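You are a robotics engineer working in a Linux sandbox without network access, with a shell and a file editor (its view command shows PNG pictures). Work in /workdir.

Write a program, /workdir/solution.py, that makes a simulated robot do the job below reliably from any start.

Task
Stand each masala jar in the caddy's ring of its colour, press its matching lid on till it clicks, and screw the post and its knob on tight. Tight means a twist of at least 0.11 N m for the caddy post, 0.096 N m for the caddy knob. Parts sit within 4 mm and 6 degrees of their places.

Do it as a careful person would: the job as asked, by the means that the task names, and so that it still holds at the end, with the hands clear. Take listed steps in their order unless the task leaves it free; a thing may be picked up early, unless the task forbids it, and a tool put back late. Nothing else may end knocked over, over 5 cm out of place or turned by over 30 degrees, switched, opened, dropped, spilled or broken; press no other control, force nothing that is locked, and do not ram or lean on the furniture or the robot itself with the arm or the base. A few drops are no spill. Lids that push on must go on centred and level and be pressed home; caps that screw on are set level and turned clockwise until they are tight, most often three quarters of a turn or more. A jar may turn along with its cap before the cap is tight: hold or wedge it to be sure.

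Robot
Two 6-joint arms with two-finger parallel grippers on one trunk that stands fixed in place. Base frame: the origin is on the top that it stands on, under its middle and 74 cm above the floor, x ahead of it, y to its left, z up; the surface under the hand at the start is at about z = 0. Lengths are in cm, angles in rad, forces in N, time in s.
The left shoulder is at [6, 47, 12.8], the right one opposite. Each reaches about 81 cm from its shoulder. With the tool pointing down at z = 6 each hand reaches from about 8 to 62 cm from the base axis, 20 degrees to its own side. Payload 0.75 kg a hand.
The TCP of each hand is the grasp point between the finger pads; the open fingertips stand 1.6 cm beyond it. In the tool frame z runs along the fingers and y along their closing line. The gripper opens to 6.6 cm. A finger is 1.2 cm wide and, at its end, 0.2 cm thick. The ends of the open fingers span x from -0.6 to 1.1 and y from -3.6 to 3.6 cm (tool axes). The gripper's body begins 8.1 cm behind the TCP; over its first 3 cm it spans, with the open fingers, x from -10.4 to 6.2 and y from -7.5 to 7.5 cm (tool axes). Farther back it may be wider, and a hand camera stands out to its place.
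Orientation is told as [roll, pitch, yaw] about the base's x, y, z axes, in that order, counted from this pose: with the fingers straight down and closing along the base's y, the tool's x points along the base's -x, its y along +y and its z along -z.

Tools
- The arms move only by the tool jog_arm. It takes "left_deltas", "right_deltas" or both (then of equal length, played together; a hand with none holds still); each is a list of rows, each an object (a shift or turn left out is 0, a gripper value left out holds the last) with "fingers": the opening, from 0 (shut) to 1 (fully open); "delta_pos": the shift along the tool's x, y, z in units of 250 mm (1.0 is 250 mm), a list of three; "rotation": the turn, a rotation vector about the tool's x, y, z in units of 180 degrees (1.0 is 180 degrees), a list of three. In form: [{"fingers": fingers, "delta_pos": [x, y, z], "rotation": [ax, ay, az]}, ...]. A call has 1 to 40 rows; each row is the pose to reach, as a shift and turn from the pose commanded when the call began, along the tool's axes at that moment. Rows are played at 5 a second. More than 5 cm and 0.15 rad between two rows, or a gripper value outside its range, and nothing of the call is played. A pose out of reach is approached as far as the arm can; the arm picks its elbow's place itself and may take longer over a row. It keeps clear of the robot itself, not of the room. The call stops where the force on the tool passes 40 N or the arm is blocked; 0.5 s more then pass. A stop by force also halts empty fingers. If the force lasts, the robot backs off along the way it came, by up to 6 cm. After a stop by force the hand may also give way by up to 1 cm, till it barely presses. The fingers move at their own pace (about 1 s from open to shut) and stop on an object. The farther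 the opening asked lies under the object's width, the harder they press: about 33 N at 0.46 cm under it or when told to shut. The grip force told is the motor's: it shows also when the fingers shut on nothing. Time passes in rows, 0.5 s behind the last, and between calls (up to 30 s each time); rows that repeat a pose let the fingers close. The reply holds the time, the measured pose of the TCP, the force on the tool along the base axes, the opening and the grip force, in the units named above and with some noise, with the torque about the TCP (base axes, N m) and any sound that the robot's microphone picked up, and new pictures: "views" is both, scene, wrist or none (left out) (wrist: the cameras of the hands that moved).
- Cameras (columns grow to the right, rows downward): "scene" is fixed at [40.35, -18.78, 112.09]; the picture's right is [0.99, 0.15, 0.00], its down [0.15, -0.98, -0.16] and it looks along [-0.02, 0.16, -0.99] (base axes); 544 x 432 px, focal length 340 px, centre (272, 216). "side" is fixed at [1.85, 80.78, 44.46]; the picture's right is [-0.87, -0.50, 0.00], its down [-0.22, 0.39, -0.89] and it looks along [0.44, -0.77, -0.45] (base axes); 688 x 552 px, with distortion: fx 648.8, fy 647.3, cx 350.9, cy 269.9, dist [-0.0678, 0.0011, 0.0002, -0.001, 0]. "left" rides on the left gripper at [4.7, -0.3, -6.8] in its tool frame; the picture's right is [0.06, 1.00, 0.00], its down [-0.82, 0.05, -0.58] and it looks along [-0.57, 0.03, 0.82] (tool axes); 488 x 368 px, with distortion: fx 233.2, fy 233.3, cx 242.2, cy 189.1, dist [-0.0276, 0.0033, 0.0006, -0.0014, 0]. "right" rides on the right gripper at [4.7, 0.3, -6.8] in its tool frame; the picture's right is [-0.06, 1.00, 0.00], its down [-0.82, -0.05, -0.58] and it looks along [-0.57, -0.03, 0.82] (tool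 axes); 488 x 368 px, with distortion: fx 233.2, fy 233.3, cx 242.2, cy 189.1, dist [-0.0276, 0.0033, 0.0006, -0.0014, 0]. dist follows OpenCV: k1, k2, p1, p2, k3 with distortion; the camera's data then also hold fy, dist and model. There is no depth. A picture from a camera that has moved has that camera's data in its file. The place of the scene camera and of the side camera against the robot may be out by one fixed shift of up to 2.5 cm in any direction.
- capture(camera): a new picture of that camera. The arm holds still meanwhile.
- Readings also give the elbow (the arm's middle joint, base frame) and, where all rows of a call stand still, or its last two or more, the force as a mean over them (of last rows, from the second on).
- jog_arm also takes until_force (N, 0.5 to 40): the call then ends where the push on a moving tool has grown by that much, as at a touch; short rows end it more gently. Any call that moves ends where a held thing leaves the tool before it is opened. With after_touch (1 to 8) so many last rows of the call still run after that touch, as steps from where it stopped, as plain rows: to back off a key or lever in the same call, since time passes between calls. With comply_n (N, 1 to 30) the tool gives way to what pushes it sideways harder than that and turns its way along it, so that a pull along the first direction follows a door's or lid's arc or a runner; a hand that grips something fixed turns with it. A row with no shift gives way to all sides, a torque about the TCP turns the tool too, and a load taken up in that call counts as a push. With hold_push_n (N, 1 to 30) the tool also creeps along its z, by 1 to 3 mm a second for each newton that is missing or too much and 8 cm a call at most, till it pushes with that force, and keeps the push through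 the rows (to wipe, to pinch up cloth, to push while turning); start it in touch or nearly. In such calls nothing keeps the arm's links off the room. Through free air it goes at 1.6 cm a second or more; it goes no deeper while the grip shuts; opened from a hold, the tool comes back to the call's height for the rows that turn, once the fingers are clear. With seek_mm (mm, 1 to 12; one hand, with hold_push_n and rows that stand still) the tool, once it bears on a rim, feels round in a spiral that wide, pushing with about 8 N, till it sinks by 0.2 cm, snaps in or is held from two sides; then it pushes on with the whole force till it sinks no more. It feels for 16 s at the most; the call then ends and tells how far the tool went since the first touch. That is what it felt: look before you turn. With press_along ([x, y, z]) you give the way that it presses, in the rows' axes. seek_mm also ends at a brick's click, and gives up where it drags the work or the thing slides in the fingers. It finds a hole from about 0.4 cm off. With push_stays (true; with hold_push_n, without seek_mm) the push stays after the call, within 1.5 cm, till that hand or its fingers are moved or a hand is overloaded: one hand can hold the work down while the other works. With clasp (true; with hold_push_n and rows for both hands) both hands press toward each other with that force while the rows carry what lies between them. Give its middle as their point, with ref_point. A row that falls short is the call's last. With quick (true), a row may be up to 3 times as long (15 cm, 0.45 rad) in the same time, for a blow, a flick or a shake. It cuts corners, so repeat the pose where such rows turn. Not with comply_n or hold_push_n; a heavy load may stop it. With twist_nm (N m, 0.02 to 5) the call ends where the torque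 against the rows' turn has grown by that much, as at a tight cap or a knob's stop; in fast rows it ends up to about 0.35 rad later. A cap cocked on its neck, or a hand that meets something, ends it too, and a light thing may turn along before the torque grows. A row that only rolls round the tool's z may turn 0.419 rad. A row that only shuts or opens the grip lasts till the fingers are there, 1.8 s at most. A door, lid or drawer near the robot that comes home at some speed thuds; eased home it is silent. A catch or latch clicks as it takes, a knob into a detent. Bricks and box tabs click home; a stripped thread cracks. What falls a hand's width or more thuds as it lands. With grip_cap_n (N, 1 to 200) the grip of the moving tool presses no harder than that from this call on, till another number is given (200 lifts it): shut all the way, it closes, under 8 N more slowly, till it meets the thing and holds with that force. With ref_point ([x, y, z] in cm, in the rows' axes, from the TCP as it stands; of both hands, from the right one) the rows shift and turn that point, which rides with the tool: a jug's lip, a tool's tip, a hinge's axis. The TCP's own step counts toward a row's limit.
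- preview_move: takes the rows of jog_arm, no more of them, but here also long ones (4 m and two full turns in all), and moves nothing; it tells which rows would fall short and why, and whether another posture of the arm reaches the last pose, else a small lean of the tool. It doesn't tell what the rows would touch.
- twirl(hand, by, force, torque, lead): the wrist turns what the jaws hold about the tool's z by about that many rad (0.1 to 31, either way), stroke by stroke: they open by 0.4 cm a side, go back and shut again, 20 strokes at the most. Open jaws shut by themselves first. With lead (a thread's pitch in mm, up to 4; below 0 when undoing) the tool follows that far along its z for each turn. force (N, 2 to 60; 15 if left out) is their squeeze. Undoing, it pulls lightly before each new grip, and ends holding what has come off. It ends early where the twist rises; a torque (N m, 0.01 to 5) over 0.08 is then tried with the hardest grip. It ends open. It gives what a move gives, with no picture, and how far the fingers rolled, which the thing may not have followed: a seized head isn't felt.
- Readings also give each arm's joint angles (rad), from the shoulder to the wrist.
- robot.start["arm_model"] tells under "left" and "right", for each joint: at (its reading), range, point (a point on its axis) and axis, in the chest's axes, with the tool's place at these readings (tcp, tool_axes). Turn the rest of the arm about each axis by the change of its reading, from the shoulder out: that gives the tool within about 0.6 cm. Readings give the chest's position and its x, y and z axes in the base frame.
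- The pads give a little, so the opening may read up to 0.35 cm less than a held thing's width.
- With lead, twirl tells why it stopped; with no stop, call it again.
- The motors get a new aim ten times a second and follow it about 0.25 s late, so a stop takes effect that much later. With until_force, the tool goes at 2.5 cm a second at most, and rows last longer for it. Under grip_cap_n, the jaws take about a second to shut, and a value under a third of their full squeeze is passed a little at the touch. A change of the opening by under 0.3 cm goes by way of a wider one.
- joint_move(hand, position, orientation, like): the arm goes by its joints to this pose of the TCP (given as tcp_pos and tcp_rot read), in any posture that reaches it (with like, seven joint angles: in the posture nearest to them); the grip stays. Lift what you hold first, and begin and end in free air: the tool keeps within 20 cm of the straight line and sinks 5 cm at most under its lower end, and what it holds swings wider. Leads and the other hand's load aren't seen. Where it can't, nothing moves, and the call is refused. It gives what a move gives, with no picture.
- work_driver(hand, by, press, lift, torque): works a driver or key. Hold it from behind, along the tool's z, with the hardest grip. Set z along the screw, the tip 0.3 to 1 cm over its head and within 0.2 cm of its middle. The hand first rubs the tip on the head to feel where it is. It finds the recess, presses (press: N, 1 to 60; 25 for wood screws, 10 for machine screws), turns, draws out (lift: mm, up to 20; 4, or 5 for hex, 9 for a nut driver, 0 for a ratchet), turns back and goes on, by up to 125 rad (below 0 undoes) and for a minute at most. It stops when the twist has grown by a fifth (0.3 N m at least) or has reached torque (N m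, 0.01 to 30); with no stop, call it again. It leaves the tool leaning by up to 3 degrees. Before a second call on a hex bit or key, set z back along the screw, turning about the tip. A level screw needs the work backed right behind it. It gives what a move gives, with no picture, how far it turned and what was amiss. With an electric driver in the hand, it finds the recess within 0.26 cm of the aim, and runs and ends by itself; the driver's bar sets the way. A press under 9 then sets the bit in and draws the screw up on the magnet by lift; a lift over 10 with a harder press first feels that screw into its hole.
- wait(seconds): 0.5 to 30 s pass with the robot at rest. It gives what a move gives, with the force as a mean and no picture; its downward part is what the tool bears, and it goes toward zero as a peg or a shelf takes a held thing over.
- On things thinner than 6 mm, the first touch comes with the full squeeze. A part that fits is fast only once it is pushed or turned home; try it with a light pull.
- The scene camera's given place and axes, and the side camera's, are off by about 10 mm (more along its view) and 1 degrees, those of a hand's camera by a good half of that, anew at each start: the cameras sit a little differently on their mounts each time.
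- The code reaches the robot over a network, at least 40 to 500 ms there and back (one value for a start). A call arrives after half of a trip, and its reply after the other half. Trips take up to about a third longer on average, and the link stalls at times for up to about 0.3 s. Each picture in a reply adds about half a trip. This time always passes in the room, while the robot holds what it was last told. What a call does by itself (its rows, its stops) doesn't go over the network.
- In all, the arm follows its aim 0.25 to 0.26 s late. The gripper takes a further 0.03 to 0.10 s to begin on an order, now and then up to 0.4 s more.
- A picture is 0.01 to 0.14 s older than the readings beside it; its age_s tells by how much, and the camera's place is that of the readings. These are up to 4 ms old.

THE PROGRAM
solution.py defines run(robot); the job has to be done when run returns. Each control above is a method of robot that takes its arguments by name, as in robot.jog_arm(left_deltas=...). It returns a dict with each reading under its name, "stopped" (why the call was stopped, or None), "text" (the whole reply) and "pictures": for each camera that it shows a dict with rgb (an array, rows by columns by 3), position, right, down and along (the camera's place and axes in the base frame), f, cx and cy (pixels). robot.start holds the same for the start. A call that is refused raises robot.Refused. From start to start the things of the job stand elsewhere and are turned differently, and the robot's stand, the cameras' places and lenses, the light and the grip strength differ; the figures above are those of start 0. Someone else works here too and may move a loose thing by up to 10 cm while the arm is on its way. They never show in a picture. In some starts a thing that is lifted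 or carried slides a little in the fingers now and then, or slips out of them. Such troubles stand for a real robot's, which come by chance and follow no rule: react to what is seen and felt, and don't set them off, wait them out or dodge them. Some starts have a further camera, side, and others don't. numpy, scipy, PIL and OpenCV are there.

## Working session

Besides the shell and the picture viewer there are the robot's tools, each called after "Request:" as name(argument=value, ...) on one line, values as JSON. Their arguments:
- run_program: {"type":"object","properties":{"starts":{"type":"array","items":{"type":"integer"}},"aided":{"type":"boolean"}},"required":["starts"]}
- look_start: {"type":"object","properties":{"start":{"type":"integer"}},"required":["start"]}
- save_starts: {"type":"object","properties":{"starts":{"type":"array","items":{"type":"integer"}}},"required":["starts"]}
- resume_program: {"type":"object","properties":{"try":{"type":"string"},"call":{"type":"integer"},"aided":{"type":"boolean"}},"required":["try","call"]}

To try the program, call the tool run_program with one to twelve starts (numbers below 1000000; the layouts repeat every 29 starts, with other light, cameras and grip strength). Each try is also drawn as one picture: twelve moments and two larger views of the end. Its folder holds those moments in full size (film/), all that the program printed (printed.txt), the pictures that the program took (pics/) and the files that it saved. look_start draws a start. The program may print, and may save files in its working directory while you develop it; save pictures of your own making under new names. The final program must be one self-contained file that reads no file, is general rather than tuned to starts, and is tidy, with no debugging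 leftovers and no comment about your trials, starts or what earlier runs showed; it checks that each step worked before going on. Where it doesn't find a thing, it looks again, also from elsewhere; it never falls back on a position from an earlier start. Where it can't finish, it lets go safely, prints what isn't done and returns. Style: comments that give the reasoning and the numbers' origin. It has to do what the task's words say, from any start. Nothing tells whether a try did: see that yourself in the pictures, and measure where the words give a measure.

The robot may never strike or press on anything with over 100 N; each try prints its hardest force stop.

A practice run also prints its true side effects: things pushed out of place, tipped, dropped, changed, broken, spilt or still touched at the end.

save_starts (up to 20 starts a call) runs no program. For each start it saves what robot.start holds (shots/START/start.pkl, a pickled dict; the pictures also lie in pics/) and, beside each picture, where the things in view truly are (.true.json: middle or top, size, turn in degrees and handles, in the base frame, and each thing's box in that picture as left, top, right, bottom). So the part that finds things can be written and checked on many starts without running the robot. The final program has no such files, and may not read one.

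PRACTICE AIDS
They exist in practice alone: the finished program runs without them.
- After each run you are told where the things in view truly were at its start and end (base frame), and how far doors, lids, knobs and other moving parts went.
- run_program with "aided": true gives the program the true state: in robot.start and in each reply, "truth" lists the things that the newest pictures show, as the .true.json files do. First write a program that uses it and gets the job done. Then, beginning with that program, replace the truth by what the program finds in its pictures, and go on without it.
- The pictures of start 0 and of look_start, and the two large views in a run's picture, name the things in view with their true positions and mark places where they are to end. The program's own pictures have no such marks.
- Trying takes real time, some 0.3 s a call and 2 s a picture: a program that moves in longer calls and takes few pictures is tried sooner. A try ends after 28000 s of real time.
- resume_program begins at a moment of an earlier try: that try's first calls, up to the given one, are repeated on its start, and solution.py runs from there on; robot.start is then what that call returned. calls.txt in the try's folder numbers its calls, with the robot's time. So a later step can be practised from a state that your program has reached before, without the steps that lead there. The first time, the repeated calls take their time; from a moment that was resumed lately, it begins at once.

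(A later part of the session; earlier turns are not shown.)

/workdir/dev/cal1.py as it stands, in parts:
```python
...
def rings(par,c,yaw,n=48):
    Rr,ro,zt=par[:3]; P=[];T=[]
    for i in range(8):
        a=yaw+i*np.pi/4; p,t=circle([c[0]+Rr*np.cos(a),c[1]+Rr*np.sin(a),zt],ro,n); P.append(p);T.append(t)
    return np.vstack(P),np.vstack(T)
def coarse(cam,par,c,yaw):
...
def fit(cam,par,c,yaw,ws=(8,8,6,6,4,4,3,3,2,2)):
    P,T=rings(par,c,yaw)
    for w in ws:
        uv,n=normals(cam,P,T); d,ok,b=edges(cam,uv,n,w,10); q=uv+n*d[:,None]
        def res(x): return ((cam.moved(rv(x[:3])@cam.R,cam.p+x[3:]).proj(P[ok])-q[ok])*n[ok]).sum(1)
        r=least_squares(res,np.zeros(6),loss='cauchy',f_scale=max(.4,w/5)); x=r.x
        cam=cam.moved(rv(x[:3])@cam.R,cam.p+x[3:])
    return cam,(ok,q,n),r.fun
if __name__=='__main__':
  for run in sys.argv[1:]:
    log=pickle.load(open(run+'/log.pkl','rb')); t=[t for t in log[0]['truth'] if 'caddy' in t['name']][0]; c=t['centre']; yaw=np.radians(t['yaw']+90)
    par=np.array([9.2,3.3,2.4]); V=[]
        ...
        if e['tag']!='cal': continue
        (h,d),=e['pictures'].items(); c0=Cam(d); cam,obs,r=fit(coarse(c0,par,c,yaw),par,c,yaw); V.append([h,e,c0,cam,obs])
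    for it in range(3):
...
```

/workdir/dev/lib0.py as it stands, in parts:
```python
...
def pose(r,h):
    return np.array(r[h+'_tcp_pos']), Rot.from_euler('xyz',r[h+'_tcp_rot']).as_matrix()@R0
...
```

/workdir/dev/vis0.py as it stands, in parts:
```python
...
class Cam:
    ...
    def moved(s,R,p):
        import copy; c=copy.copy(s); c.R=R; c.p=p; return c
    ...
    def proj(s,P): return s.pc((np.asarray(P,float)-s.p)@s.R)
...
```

View /workdir/tmp/m0.png

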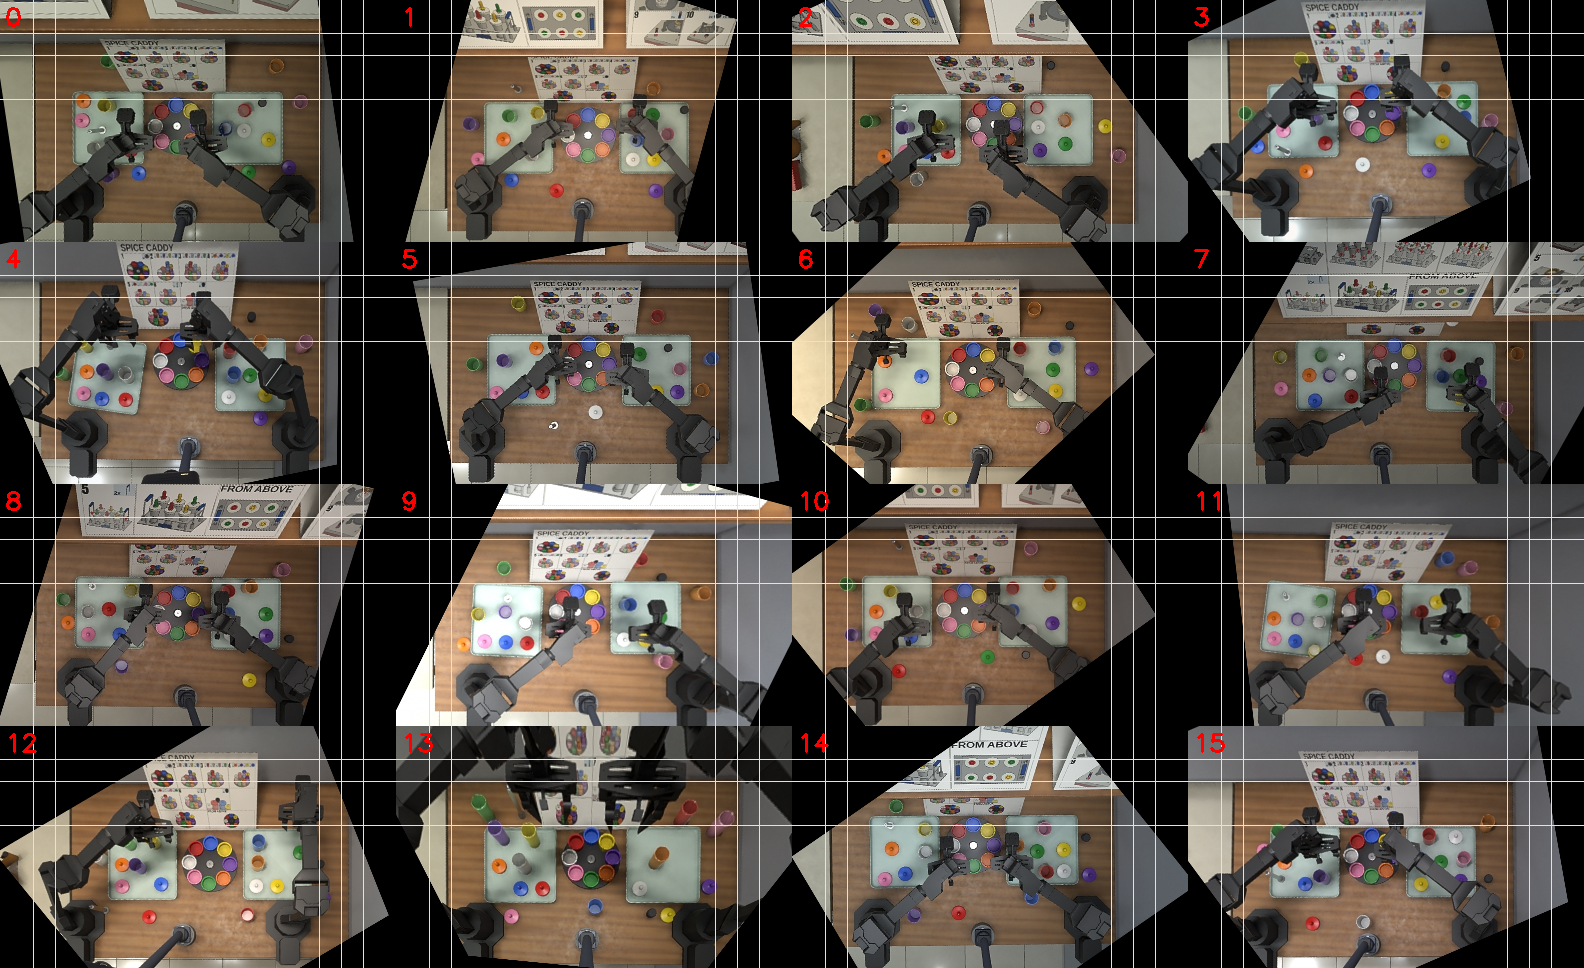

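View /workdir/tmp/m1.png

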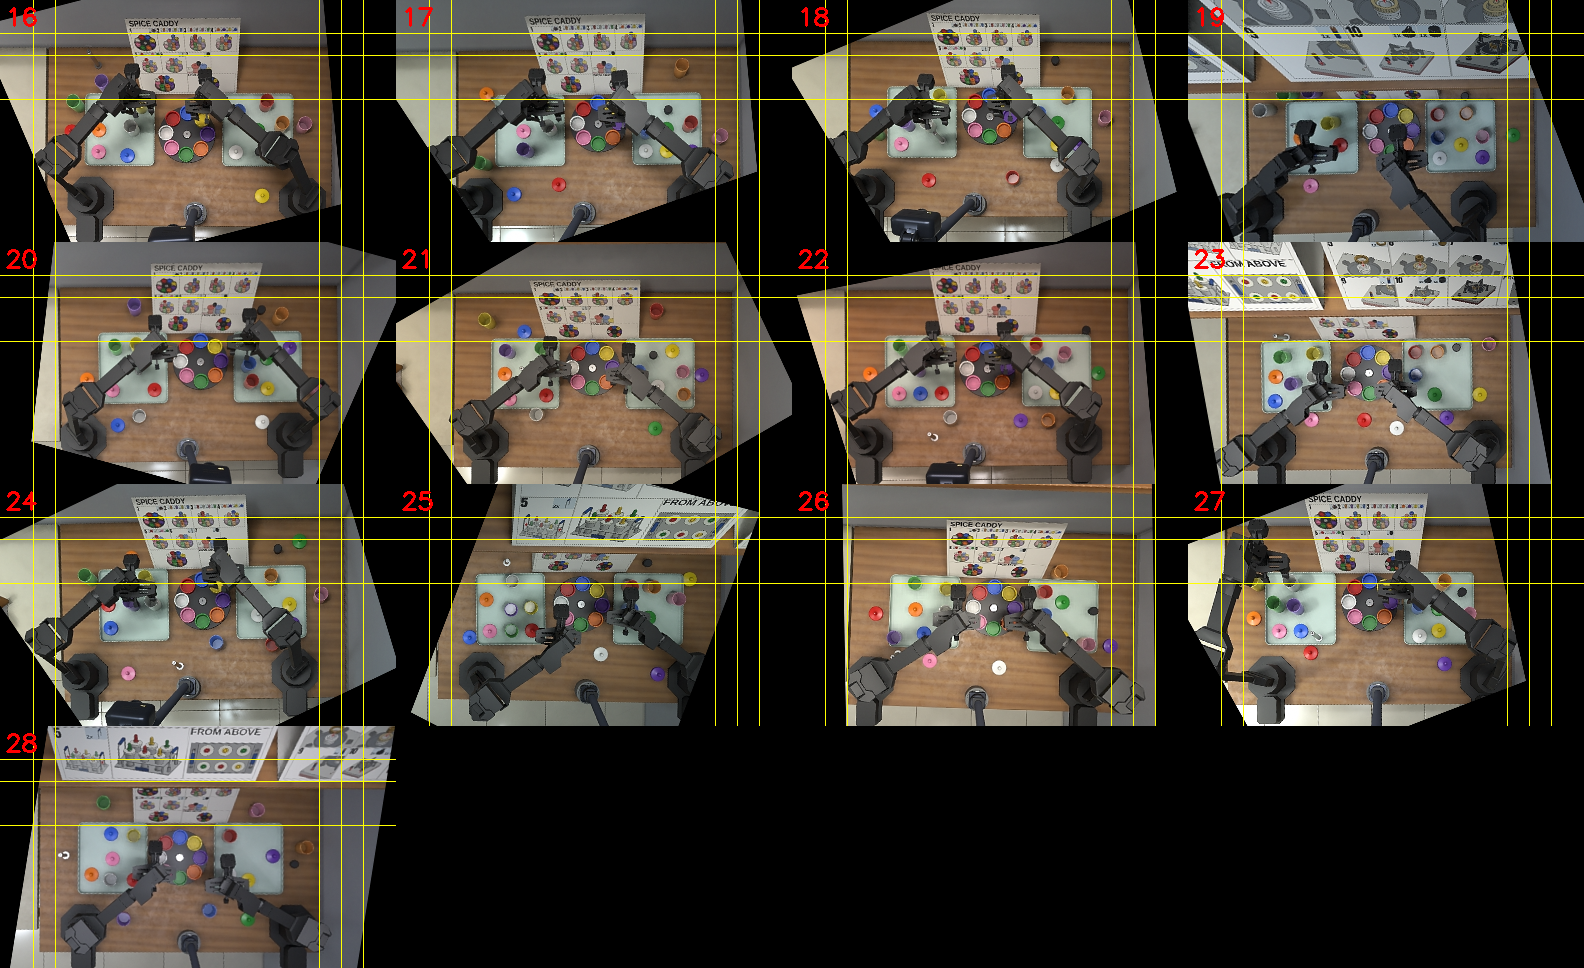

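```bash
cd /workdir; cat > dev/cal3.py <<'E'
from cal1 import *
def camof(h,e,d,x):
    c0=Cam(d); p,R=pose(e,h); q=ik(h,p,R); Rm=R.T@c0.R; pm=R.T@(c0.p-p)
    p,R=fk(h,q+np.radians(x[:6])); return c0.moved(R@rv(np.radians(x[6:9]))@Rm,p+R@(pm+x[9:12]))
def collect(run):
    log=pickle.load(open(run+'/log.pkl','rb')); t=[t for t in log[0]['truth'] if 'caddy' in t['name']][0]; c=t['centre']; yaw=np.radians(t['yaw']+90)
    par=np.array([9.1,3.265,2.4]); V=[]
    for e in log:
        if e['tag']!='cal' or e['stopped']: continue
        (h,d),=e['pictures'].items(); c0=Cam(d); cam,obs,r=fit(coarse(c0,par,c,yaw),par,c,yaw)
        if np.median(abs(r))<.2:
            ok,q,n=obs; ok=ok.copy(); ok[np.where(ok)[0][abs(r)>.6]]=False
            p,R=pose(e,h); V.append((h,ik(h,p,R),R.T@c0.R,R.T@(c0.p-p),c0,ok,q[ok],n[ok]))
    return c,yaw,V
if __name__=='__main__':
    D=[collect(r) for r in sys.argv[1:]]
    starts=sorted(set(r.split('start')[1] for r in sys.argv[1:])); idx=[starts.index(r.split('start')[1]) for r in sys.argv[1:]]
    N=len(starts)
    def res(x):
        out=[]
        for k,(c,yaw,V) in zip(idx,D):
            y=x[3+27*k:30+27*k]; P,_=rings(x[:3],c[:2]+y[24:26],yaw+np.radians(y[26]))
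            for h,q,Rm,pm,c0,ok,uv,n in V:
                a=y[:12] if h=='left' else y[12:24]; p,R=fk(h,q+np.radians(a[:6]))
                out.append(((c0.moved(R@rv(np.radians(a[6:9]))@Rm,p+R@(pm+a[9:12])).proj(P[ok])-uv)*n).sum(1))
        return np.concatenate(out+[x[3:]/np.array((([1.5]*3+[3]*3+[.5]*3+[.5]*3)*2+[.03,.03,.3])*N)])
    r=least_squares(res,np.r_[9.1,3.265,2.4,np.zeros(27*N)]); x=r.x; sd=np.sqrt(np.diag(np.linalg.inv(r.jac.T@r.jac)))
    print('geom',x[:3],sd[:3],'rms',r.fun.std())
    out={}
    for k,s in enumerate(starts):
        y=x[3+27*k:30+27*k]; print(s,y[:12].round(2),'\n ',y[12:24].round(2),y[24:]); out[s,'left']=y[:12]; out[s,'right']=y[12:24]; out[s]=y[24:]
        print('  sd',sd[3+27*k:15+27*k].round(2))
    pickle.dump((x[:3],out),open('tmp/cal3.pkl','wb'))
E
time python3 dev/cal3.py runs/004_start0 runs/005_start0 runs/004_start1
```

```text
geom [9.084 3.258 2.9  ] [0.004 0.001 0.021] rms 0.34474856510449037
0 [ 0.26 -0.19  0.28 -1.85  1.67  1.58  0.02 -0.1  -0.4  -0.21  0.26 -1.09] 
  [ 1.64  0.11  0.49 -3.72 -1.46 -5.01 -0.54  0.3  -0.25 -0.09 -0.06 -0.24] [-0.314  0.194  0.795]
  sd [0.02 0.03 0.03 0.02 0.03 0.49 0.03 0.03 0.49 0.01 0.04 0.01]
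1 [-0.08  0.21 -0.55 -1.37  0.23  1.76 -0.    0.86 -0.09 -0.24 -0.3   0.08] 
  [ 0.3  -0.34  0.03  1.82 -3.05  3.36 -0.33 -0.07  0.09  0.67 -0.45 -0.44] [0.481 0.378 0.487]
  sd [0.02 0.03 0.04 0.03 0.04 0.49 0.04 0.03 0.49 0.01 0.04 0.01]
real	0m9.135s
user	0m9.042s
sys	0m0.902s
```

```bash
cd /workdir; ls; ls dev runs tmp | head -150; cat dev/lib0.py; cat dev/vis0.py
```

```text
dev
pics
runs
shots
solution.py
start0
tmp
dev:
__pycache__
cal1.py
cal2.py
cal3.py
lag.py
lag2.py
lib0.py
rect.py
up.py
vis0.py

runs:
003_start0
004_start0
004_start1
005_start0
005_start1

tmp:
a.png
b.png
c.png
cal3.pkl
d.png
m0.png
m1.png
m2.png
m3.png
m4.png
import os, sys, time, pickle, json
import numpy as np
from scipy.spatial.transform import Rotation as Rot
np.set_printoptions(precision=3,suppress=True,linewidth=200)
R0=np.diag([-1.,1,-1])
def rv(v): return Rot.from_rotvec(np.array(v,float)).as_matrix()
def vr(R): return Rot.from_matrix(R).as_rotvec()
def Rz(a): return rv([0,0,a])
def Ry(a): return rv([0,a,0])
def Rx(a): return rv([a,0,0])
def pose(r,h):
    return np.array(r[h+'_tcp_pos']), Rot.from_euler('xyz',r[h+'_tcp_rot']).as_matrix()@R0
def orient(yaw,lean=0.): return Rz(yaw)@Ry(-lean)@R0
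SH={'left':np.array([6,47,12.8]),'right':np.array([6,-47,12.8])}
L1,L2,L3,OFF=30.59,30.0,19.97,0.1958
def fk(h,q):
    s=-1 if h=='left' else 1
    R=Rz(s*q[0]); p=SH[h]+R@Ry(q[1]+OFF)@[0,0,L1]
    R=R@Ry(q[1]+q[2]); p=p+R@[0,0,L2]
    R=R@Rz(s*q[3])@Ry(q[4])@Rz(s*q[5])
    return p+R@[0,0,L3],R
def ik(h,p,R):
    s=-1 if h=='left' else 1
    w=p-R[:,2]*L3-SH[h]
    az=np.arctan2(w[1],w[0]); r=np.hypot(w[0],w[1]); d=np.linalg.norm(w)
    c=(d*d-L1*L1-L2*L2)/(2*L1*L2)
    if abs(c)>1: return None
    e=np.arccos(c)
    a=np.arctan2(r,w[2])-np.arctan2(L2*np.sin(e),L1+L2*np.cos(e))
    M=(Rz(az)@Ry(a+e)).T@R
    return np.array([s*az,a-OFF,e+OFF,s*np.arctan2(M[1,2],M[0,2]),np.arccos(np.clip(M[2,2],-1,1)),s*np.arctan2(M[2,1],-M[2,0])])
def joints(r,h): return np.array(r[h+'_joint angles'])[[0,1,3,4,5,6]]
class Bot:
    def __init__(s,robot):
        s.robot=robot; s.r=robot.start; s.log=[]; s.cmd={h:pose(s.r,h) for h in SH}; s.n=0
    def rec(s,r,tag):
        if 't' in r: s.r=r
        e={k:v for k,v in r.items() if k not in('truth',)}; e['tag']=tag; e['cmd']=dict(s.cmd); e['truth']=r.get('truth')
        s.log.append(e); return r
    def rows(s,h,path,fingers=None,step=4.5,turn=0.14):
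        p0,Rc=s.cmd[h]; out=[]; pa,Ra=p0,Rc
        for pb,Rb in path:
            w=vr(Ra.T@Rb); n=int(max(1,np.ceil(max(np.linalg.norm(pb-pa)/step,np.linalg.norm(w)/turn))))
            for i in range(1,n+1):
                p=pa+(pb-pa)*i/n; R=Ra@rv(w*i/n)
                d=dict(delta_pos=[float(x) for x in Rc.T@(p-p0)/25],rotation=[float(x) for x in vr(Rc.T@R)/np.pi])
                if fingers is not None: d['fingers']=float(fingers)
                out.append(d)
            pa,Ra=pb,Rb
        return out
    def go(s,h,path,fingers=None,hold=0,step=4.5,tag='',**k):
        path=[(np.array(p,float),R) for p,R in path]
        rows=s.rows(h,path,fingers,step); rows+=[rows[-1]]*hold
        t=time.time(); t0=s.r['t']
        r=s.robot.jog_arm(**{h+'_deltas':rows},**k)
        s.cmd[h]=path[-1]; s.rec(r,tag)
        p,R=pose(r,h)
        print(h,tag,len(rows),'rows %.1fs sim %.1fs real'%(r['t']-t0,time.time()-t),'err',p-path[-1][0],np.degrees(vr(R@path[-1][1].T)),'F',r[h+'_force'],'w',r[h+'_width'],r['stopped'],flush=True)
        return r
    def save(s): pickle.dump(s.log,open('log.pkl','wb'))
def az(h,p): return np.arctan2(p[1]-SH[h][1],p[0]-SH[h][0])
from lib0 import *
import cv2
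from scipy.optimize import least_squares
class Cam:
    def __init__(s,d):
        s.p=np.array(d['position'],float); R=np.array([d['right'],d['down'],d['along']],float).T
        u,_,v=np.linalg.svd(R); s.R=u@v
        s.f=np.array([d['f'],d.get('fy',d['f'])]); s.c=np.array([d['cx'],d['cy']]); s.k=np.array(d.get('dist',[0]*5),float)
        s.rgb=d['rgb']; s.im=s.rgb.astype(np.float32)
    def moved(s,R,p):
        import copy; c=copy.copy(s); c.R=R; c.p=p; return c
    def pc(s,X):
        z=np.maximum(X[...,2],1e-3); x=X[...,0]/z; y=X[...,1]/z; r2=np.minimum(x*x+y*y,4); k1,k2,p1,p2,k3=s.k
        g=1+r2*(k1+r2*k2)
        return np.stack([x*g+2*p1*x*y+p2*(r2+2*x*x),y*g+p1*(r2+2*y*y)+2*p2*x*y],-1)*s.f+s.c-OFFPX
    def proj(s,P): return s.pc((np.asarray(P,float)-s.p)@s.R)
    def ray(s,uv):
        K=np.array([[s.f[0],0,s.c[0]-OFFPX],[0,s.f[1],s.c[1]-OFFPX],[0,0,1]])
        n=cv2.undistortPoints(np.array(uv,float).reshape(-1,1,2),K,s.k).reshape(-1,2)
        return np.c_[n,np.ones(len(n))]@s.R.T
    def onz(s,uv,z):
        d=s.ray(uv); return s.p+d*((z-s.p[2])/d[:,2:])
    def sample(s,uv,im=None):
        im=s.im if im is None else im
        return cv2.remap(im,uv[...,0].astype(np.float32),uv[...,1].astype(np.float32),cv2.INTER_LINEAR,borderMode=cv2.BORDER_REPLICATE)
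OFFPX=0.5
def circle(c,r,n=48,a0=0,a1=2*np.pi):
    a=np.linspace(a0,a1,n,endpoint=False); return np.array(c)+r*np.c_[np.cos(a),np.sin(a),0*a], np.c_[-np.sin(a),np.cos(a),0*a]
def normals(cam,P,T):
    uv=cam.proj(P); t=cam.proj(P+T*.02)-uv; t/=np.linalg.norm(t,axis=1,keepdims=True)+1e-9
    return uv,np.c_[t[:,1],-t[:,0]]
def edges(cam,uv,n,w,thr=6):
    s=np.arange(-w-1,w+1.01,.5); prof=cam.sample(uv[:,None]+n[:,None]*s[None,:,None])
    g=np.linalg.norm(prof[:,2:]-prof[:,:-2],axis=2); s=s[1:-1]
    pk=(g[:,1:-1]>=g[:,:-2])&(g[:,1:-1]>g[:,2:])
    sc=np.where(pk,g[:,1:-1]*np.exp(-.5*(s[1:-1]/(.7*w))**2),0); j=sc.argmax(1)+1; i=np.arange(len(uv))
    a,b,c=g[i,j-1],g[i,j],g[i,j+1]; d=s[j]+.25*(a-c)/np.minimum(a-2*b+c,-1e-6)
    H,W=cam.im.shape[:2]
    ok=(sc.max(1)>0)&(b>thr)&(uv[:,0]>3)&(uv[:,0]<W-4)&(uv[:,1]>3)&(uv[:,1]<H-4)
    return d,ok,b
def draw(cam,Ps,S=3,col=(255,255,255),im=None):
    if im is None: im=cv2.resize(cam.rgb[...,::-1].copy(),None,fx=S,fy=S,interpolation=cv2.INTER_CUBIC)
    for u in (cam.proj(Ps)+.5)*S-.5:
        if np.abs(u).max()<1e4: cv2.circle(im,(int(round(u[0]*16)),int(round(u[1]*16))),16,col,-1,cv2.LINE_AA,4)
    return im
HUES=dict(blue=112,red=0,pink=168,green=60,orange=13,purple=135,yellow=26)
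ORDER=['blue','red','white','pink','green','orange','purple','yellow']
```

```bash
cd /workdir; cat dev/cal1.py; cat dev/cal3.py; cat solution.py
```

```text
from vis0 import *
def rings(par,c,yaw,n=48):
    Rr,ro,zt=par[:3]; P=[];T=[]
    for i in range(8):
        a=yaw+i*np.pi/4; p,t=circle([c[0]+Rr*np.cos(a),c[1]+Rr*np.sin(a),zt],ro,n); P.append(p);T.append(t)
    return np.vstack(P),np.vstack(T)
def coarse(cam,par,c,yaw):
    hsv=cv2.cvtColor(cam.rgb,cv2.COLOR_RGB2HSV).astype(np.float32)
    maps={k:cv2.GaussianBlur(np.exp(-.5*(((hsv[...,0]-h+90)%180-90)/5)**2)*np.clip((hsv[...,1]-(60 if k=='pink' else 130))/40,0,1)*(hsv[...,2]>30),(0,0),2) for k,h in HUES.items()}
    P,_=rings([par[0],2.7,par[2]],c,yaw,12); X=(P-cam.p)@cam.R
    g=np.radians(np.arange(-8,8.1,1)); G=np.stack(np.meshgrid(g,g,g),-1).reshape(-1,3); M=Rot.from_rotvec(G).as_matrix()
    uv=cam.pc(np.einsum('nj,gjk->gnk',X,M)).astype(np.float32); sc=0
    for i,k in enumerate(ORDER):
        if k in maps: sc=sc+cv2.remap(maps[k],uv[:,12*i:12*i+12,0].copy(),uv[:,12*i:12*i+12,1].copy(),1).sum(1)
    return cam.moved(cam.R@M[sc.argmax()],cam.p)
def fit(cam,par,c,yaw,ws=(8,8,6,6,4,4,3,3,2,2)):
    P,T=rings(par,c,yaw)
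    for w in ws:
        uv,n=normals(cam,P,T); d,ok,b=edges(cam,uv,n,w,10); q=uv+n*d[:,None]
        def res(x): return ((cam.moved(rv(x[:3])@cam.R,cam.p+x[3:]).proj(P[ok])-q[ok])*n[ok]).sum(1)
        r=least_squares(res,np.zeros(6),loss='cauchy',f_scale=max(.4,w/5)); x=r.x
        cam=cam.moved(rv(x[:3])@cam.R,cam.p+x[3:])
    return cam,(ok,q,n),r.fun
if __name__=='__main__':
  for run in sys.argv[1:]:
    log=pickle.load(open(run+'/log.pkl','rb')); t=[t for t in log[0]['truth'] if 'caddy' in t['name']][0]; c=t['centre']; yaw=np.radians(t['yaw']+90)
    par=np.array([9.2,3.3,2.4]); V=[]
    for e in log:
        if e['tag']!='cal': continue
        (h,d),=e['pictures'].items(); c0=Cam(d); cam,obs,r=fit(coarse(c0,par,c,yaw),par,c,yaw); V.append([h,e,c0,cam,obs])
    for it in range(3):
        def res(x):
            P,_=rings([par[0],x[0],par[2]],c,yaw); out=[]
            for i,(h,e,c0,cam,(ok,q,n),*_) in enumerate(V):
                out.append(((cam.proj(P[ok])-q[ok])*n[ok]).sum(1))
            return np.concatenate(out)
        par[1]=least_squares(res,[par[1]],loss='cauchy',f_scale=.5).x[0]; print(par)
        for v in V: v[3],v[4],r=fit(v[3],par,c,yaw,(3,2,2)); v.append(r)
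    for i,(h,e,c0,cam,obs,*r) in enumerate(V):
        p,R=pose(e,h); D=cam.R@c0.R.T; pt=cam.p+D@(p-c0.p)
        print(i,h,joints(e,h),'n',len(r[-1]),'med %.2f'%np.median(abs(r[-1])),'rot(tool)',np.degrees(R.T@vr(D)).round(1),'tcp',(pt-p).round(2),'tool',(R.T@(pt-p)).round(2))
    pickle.dump([(h,{k:v for k,v in e.items() if k!='pictures'},c0.R,c0.p,cam.R,cam.p,np.median(abs(r[-1]))) for h,e,c0,cam,obs,*r in V],open(run+'/cal.pkl','wb'))
    cv2.imwrite('tmp/a.png',draw(V[2][3],rings(par,c,yaw)[0]))
from cal1 import *
def camof(h,e,d,x):
    c0=Cam(d); p,R=pose(e,h); q=ik(h,p,R); Rm=R.T@c0.R; pm=R.T@(c0.p-p)
    p,R=fk(h,q+np.radians(x[:6])); return c0.moved(R@rv(np.radians(x[6:9]))@Rm,p+R@(pm+x[9:12]))
def collect(run):
    log=pickle.load(open(run+'/log.pkl','rb')); t=[t for t in log[0]['truth'] if 'caddy' in t['name']][0]; c=t['centre']; yaw=np.radians(t['yaw']+90)
    par=np.array([9.1,3.265,2.4]); V=[]
    for e in log:
        if e['tag']!='cal' or e['stopped']: continue
        (h,d),=e['pictures'].items(); c0=Cam(d); cam,obs,r=fit(coarse(c0,par,c,yaw),par,c,yaw)
        if np.median(abs(r))<.2:
            ok,q,n=obs; ok=ok.copy(); ok[np.where(ok)[0][abs(r)>.6]]=False
            p,R=pose(e,h); V.append((h,ik(h,p,R),R.T@c0.R,R.T@(c0.p-p),c0,ok,q[ok],n[ok]))
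    return c,yaw,V
if __name__=='__main__':
    D=[collect(r) for r in sys.argv[1:]]
    starts=sorted(set(r.split('start')[1] for r in sys.argv[1:])); idx=[starts.index(r.split('start')[1]) for r in sys.argv[1:]]
    N=len(starts)
    def res(x):
        out=[]
        for k,(c,yaw,V) in zip(idx,D):
            y=x[3+27*k:30+27*k]; P,_=rings(x[:3],c[:2]+y[24:26],yaw+np.radians(y[26]))
            for h,q,Rm,pm,c0,ok,uv,n in V:
                a=y[:12] if h=='left' else y[12:24]; p,R=fk(h,q+np.radians(a[:6]))
                out.append(((c0.moved(R@rv(np.radians(a[6:9]))@Rm,p+R@(pm+a[9:12])).proj(P[ok])-uv)*n).sum(1))
        return np.concatenate(out+[x[3:]/np.array((([1.5]*3+[3]*3+[.5]*3+[.5]*3)*2+[.03,.03,.3])*N)])
    r=least_squares(res,np.r_[9.1,3.265,2.4,np.zeros(27*N)]); x=r.x; sd=np.sqrt(np.diag(np.linalg.inv(r.jac.T@r.jac)))
    print('geom',x[:3],sd[:3],'rms',r.fun.std())
    out={}
    for k,s in enumerate(starts):
        y=x[3+27*k:30+27*k]; print(s,y[:12].round(2),'\n ',y[12:24].round(2),y[24:]); out[s,'left']=y[:12]; out[s,'right']=y[12:24]; out[s]=y[24:]
        print('  sd',sd[3+27*k:15+27*k].round(2))
    pickle.dump((x[:3],out),open('tmp/cal3.pkl','wb'))
import sys; sys.path.insert(0,'/workdir/dev')
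from lib0 import *
def run(robot):
    b=Bot(robot); b.rec(robot.start,'start')
    c=np.array([t['centre'] for t in robot.start['truth'] if 'caddy' in t['name']][0]); c[2]=0
    z=np.array([0,0,1.])
    def park(h):
        s=1 if h=='left' else -1
        p=np.array([32,47*s,22.]); b.go(h,[(p,orient(az(h,p)))],tag='park')
    def look(h,p,R,tag,f=None):
        q=ik(h,p,R)
        if q is None or q[4]>2.15 or q[2]>3.05 or abs(q[5])>3: print('unreach',p,q); return
        b.go(h,[(p,R)],hold=2,views='wrist',tag=tag,fingers=f)
    if abs(c[0]-38.1)<.1:
        park('right')
        for h in ('left','right'):
            a=az(h,c); u=np.array([np.cos(a),np.sin(a),0]); v=np.array([-u[1],u[0],0])
            for du,dv,dz,yaw,lean in [(-8,0,16,0,0),(-7,-4,16,1.0,0),(-7,4,16,-1,0),(-14,0,16,0,.5),(-30,0,20,0,.5)]:
                look(h,c+du*u+dv*v+dz*z,orient(a+yaw,lean),'cal')
            if h=='left':
                T=[('lid',np.array([17,21,0.]),3),('post',np.array([36.1,37.3,.4]),12),('jar',np.array([46.9,33.1,.4]),6.4)]
            else:
                T=[('lid',np.array([36.1,-25.6,.4]),3),('knob',np.array([48.5,-33.6,.4]),3),('jar',np.array([63.5,-38.9,0.]),6.4)]
            for name,t,H in T:
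                a=az(h,t); u=np.array([np.cos(a),np.sin(a),0])
                b.go(h,[(np.r_[b.cmd[h][0][:2],20],b.cmd[h][1]),(t-3*u+19*z,orient(a,.2))])
                look(h,t+(H+5)*z,orient(a,0),name)
                look(h,t-3*u+(H+4)*z,orient(a,0.0),name)
                look(h,t-2*u+(H+4)*z,orient(a,0.5),name)
                if name=='lid' and h=='left':
                    look(h,t+(H+4)*z,orient(a,0.5),name)
                    look(h,t+(H+1.5)*z,orient(a,0.4),name)
                    look(h,t-1*u+(H+2.5)*z,orient(a,0.7),name)
                if name=='post':
                    look(h,t-6*u+(H+3)*z,orient(a,0.3),name)
                if name=='knob':
                    look(h,t-1*u+(H+3)*z,orient(a,0.6),name)
            b.go(h,[(np.r_[b.cmd[h][0][:2],20],b.cmd[h][1])]); park(h)
        b.rec(robot.capture(camera='side'),'side')
    else:
        park('right'); h='left'; a=az(h,c); u=np.array([np.cos(a),np.sin(a),0]); v=np.array([-u[1],u[0],0]); R=orient(a,.2)
        p=c+10*z
        b.go(h,[(p+8*z,R)],hold=1,tag='t')
        for i in range(4):
            b.go(h,[(p,R)],tag='down'); b.rec(robot.wait(seconds=1),'wait'); b.go(h,[(p+8*z,R)],tag='up'); b.rec(robot.wait(seconds=1),'wait')
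        b.go(h,[(p,R)],tag='down')
        q=ik(h,p,R)
        for j in range(5):
            for d in [4,4,4,4,-4,-4,-4,-4,-4,-4,4,4]:
                q[j]+=d*.001*(2 if j in(1,2) else 1); b.go(h,[fk(h,q)],tag='j%d'%j)
    b.save()
```

View /workdir/start0/pics/000_scene.png

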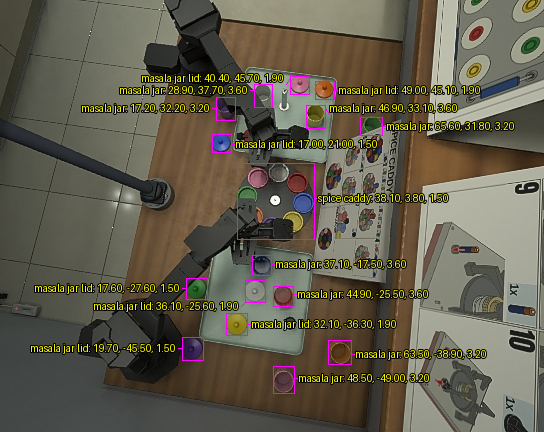

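View /workdir/start0/pics/000_side.png

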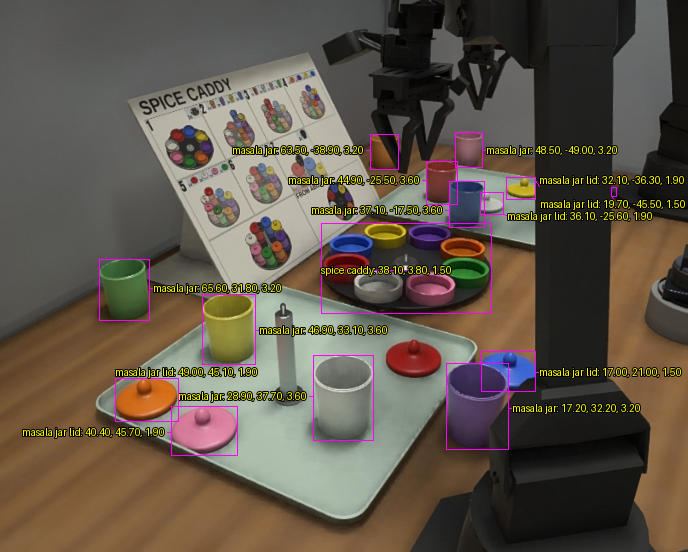

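```bash
cd /workdir; ls runs/005_start0/pics; python3 -c "
import pickle
log=pickle.load(open('runs/005_start0/log.pkl','rb'))
for i,e in enumerate(log):
    print(i,e['tag'],list(e.get('pictures',{}) or {}),e['stopped'])
for t in log[0]['truth']: print(t)
"
```

```text
000_left.json
000_left.png
000_right.json
000_right.png
000_scene.json
000_scene.png
000_side.json
000_side.png
002_left.json
002_left.png
003_left.json
003_left.png
005_left.json
005_left.png
006_left.json
006_left.png
008_left.json
008_left.png
010_left.json
010_left.png
012_left.json
012_left.png
013_left.json
013_left.png
014_left.json
014_left.png
015_left.json
015_left.png
017_left.json
017_left.png
020_left.json
020_left.png
021_left.json
021_left.png
022_left.json
022_left.png
024_left.json
024_left.png
026_left.json
026_left.png
028_left.json
028_left.png
029_left.json
029_left.png
033_right.json
033_right.png
034_right.json
034_right.png
036_right.json
036_right.png
037_right.json
037_right.png
039_right.json
039_right.png
041_right.json
041_right.png
043_right.json
043_right.png
044_right.json
044_right.png
047_right.json
047_right.png
048_right.json
048_right.png
049_right.json
049_right.png
051_right.json
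051_right.png
053_right.json
053_right.png
055_right.json
055_right.png
059_side.json
059_side.png
0 start ['scene', 'right', 'left', 'side'] None
1 park [] None
2 cal ['left'] None
3 cal ['left'] None
4 cal ['left'] None
5 cal ['left'] None
6 cal ['left'] None
7  [] None
8 lid ['left'] None
9 lid ['left'] None
10 lid ['left'] None
11 lid ['left'] None
12 lid ['left'] None
13 lid ['left'] None
14  [] None
15 post ['left'] None
16 post ['left'] None
17 post ['left'] None
18 post ['left'] None
19  [] None
20 jar ['left'] None
21 jar ['left'] None
22 jar ['left'] None
23  [] None
24 park [] None
25 cal ['right'] None
26 cal ['right'] None
27 cal ['right'] None
28 cal ['right'] None
29 cal ['right'] stopped in row 6 (right hand): the arm was blocked (upper arm on something outside); the commanded pose is now the measured one
30  [] None
31 lid ['right'] None
32 lid ['right'] None
33 lid ['right'] None
34  [] None
35 knob ['right'] None
36 knob ['right'] None
37 knob ['right'] None
38 knob ['right'] None
39  [] None
40 jar ['right'] None
41 jar ['right'] None
42  [] None
43 park [] None
44 side ['side'] None
{'name': 'spice caddy', 'centre': [38.1, 3.8, 1.5], 'size': [25.0, 25.0, 3.0], 'yaw': -89.0, 'tilt': 0, 'foot_top_z': [0.0, 3.0]}
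{'name': 'masala jar', 'centre': [37.1, -17.5, 3.6], 'size': [5.7, 5.7, 6.4], 'yaw': -90.0, 'tilt': 0, 'foot_top_z': [0.4, 6.8]}
{'name': 'masala jar', 'centre': [46.9, 33.1, 3.6], 'size': [5.7, 5.7, 6.4], 'yaw': -50.0, 'tilt': 0, 'foot_top_z': [0.4, 6.8]}
{'name': 'masala jar', 'centre': [17.2, 32.2, 3.2], 'size': [5.7, 5.7, 6.4], 'yaw': -63.0, 'tilt': 0, 'foot_top_z': [0.0, 6.4]}
{'name': 'masala jar', 'centre': [63.5, -38.9, 3.2], 'size': [5.7, 5.7, 6.4], 'yaw': 54.0, 'tilt': 0, 'foot_top_z': [0.0, 6.4]}
{'name': 'masala jar', 'centre': [65.6, 31.8, 3.2], 'size': [5.7, 5.7, 6.4], 'yaw': -177.0, 'tilt': 0, 'foot_top_z': [0.0, 6.4]}
{'name': 'masala jar', 'centre': [48.5, -49.0, 3.2], 'size': [5.7, 5.7, 6.4], 'yaw': 138.0, 'tilt': 0, 'foot_top_z': [0.0, 6.4]}
{'name': 'masala jar', 'centre': [28.9, 37.7, 3.6], 'size': [5.7, 5.7, 6.4], 'yaw': -28.0, 'tilt': 0, 'foot_top_z': [0.4, 6.8]}
{'name': 'masala jar', 'centre': [44.9, -25.5, 3.6], 'size': [5.7, 5.7, 6.4], 'yaw': 73.0, 'tilt': 0, 'foot_top_z': [0.4, 6.8]}
{'name': 'masala jar lid', 'centre': [17.0, 21.0, 1.5], 'size': [6.4, 6.4, 3.0], 'yaw': 1.0, 'tilt': 0, 'foot_top_z': [0.0, 3.0]}
{'name': 'masala jar lid', 'centre': [32.1, -36.3, 1.9], 'size': [6.4, 6.4, 3.0], 'yaw': 77.0, 'tilt': 0, 'foot_top_z': [0.4, 3.4]}
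{'name': 'masala jar lid', 'centre': [19.7, -45.5, 1.5], 'size': [6.4, 6.4, 3.0], 'yaw': 85.0, 'tilt': 0, 'foot_top_z': [0.0, 3.0]}
{'name': 'masala jar lid', 'centre': [49.0, 45.1, 1.9], 'size': [6.4, 6.4, 3.0], 'yaw': 18.0, 'tilt': 0, 'foot_top_z': [0.4, 3.4]}
{'name': 'masala jar lid', 'centre': [17.6, -27.6, 1.5], 'size': [6.4, 6.4, 3.0], 'yaw': -98.0, 'tilt': 0, 'foot_top_z': [0.0, 3.0]}
{'name': 'masala jar lid', 'centre': [40.4, 45.7, 1.9], 'size': [6.4, 6.4, 3.0], 'yaw': 92.0, 'tilt': 0, 'foot_top_z': [0.4, 3.4]}
{'name': 'masala jar lid', 'centre': [36.1, -25.6, 1.9], 'size': [6.4, 6.4, 3.0], 'yaw': -10.0, 'tilt': 0, 'foot_top_z': [0.4, 3.4]}
```

```bash
cd /workdir; cat > dev/mont.py <<'E'
import sys,cv2,numpy as np
def mont(ims,cols,out,S=1):
    ims=[cv2.resize(i,None,fx=S,fy=S,interpolation=cv2.INTER_CUBIC if S>1 else cv2.INTER_AREA) if S!=1 else i for i in ims]
    H=max(i.shape[0] for i in ims); W=max(i.shape[1] for i in ims); rows=-(-len(ims)//cols)
    M=np.zeros((rows*H,cols*W,3),np.uint8)
    for k,i in enumerate(ims): M[k//cols*H:k//cols*H+i.shape[0],k%cols*W:k%cols*W+i.shape[1]]=i
    cv2.imwrite(out,M)
if __name__=='__main__':
    out,cols,S=sys.argv[1],int(sys.argv[2]),float(sys.argv[3]); ims=[]
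    for f in sys.argv[4:]:
        i=cv2.imread(f); cv2.putText(i,f.split('/')[-1][:-4],(3,14),0,.45,(0,255,255),1); ims.append(i)
    mont(ims,cols,out,S)
E
P=runs/005_start0/pics; python3 dev/mont.py tmp/a.png 3 1 $P/002_left.png $P/003_left.png $P/006_left.png $P/010_left.png $P/013_left.png $P/015_left.png $P/020_left.png $P/022_left.png $P/024_left.png $P/026_left.png $P/048_right.png $P/051_right.png
```

```text
(no output)
```

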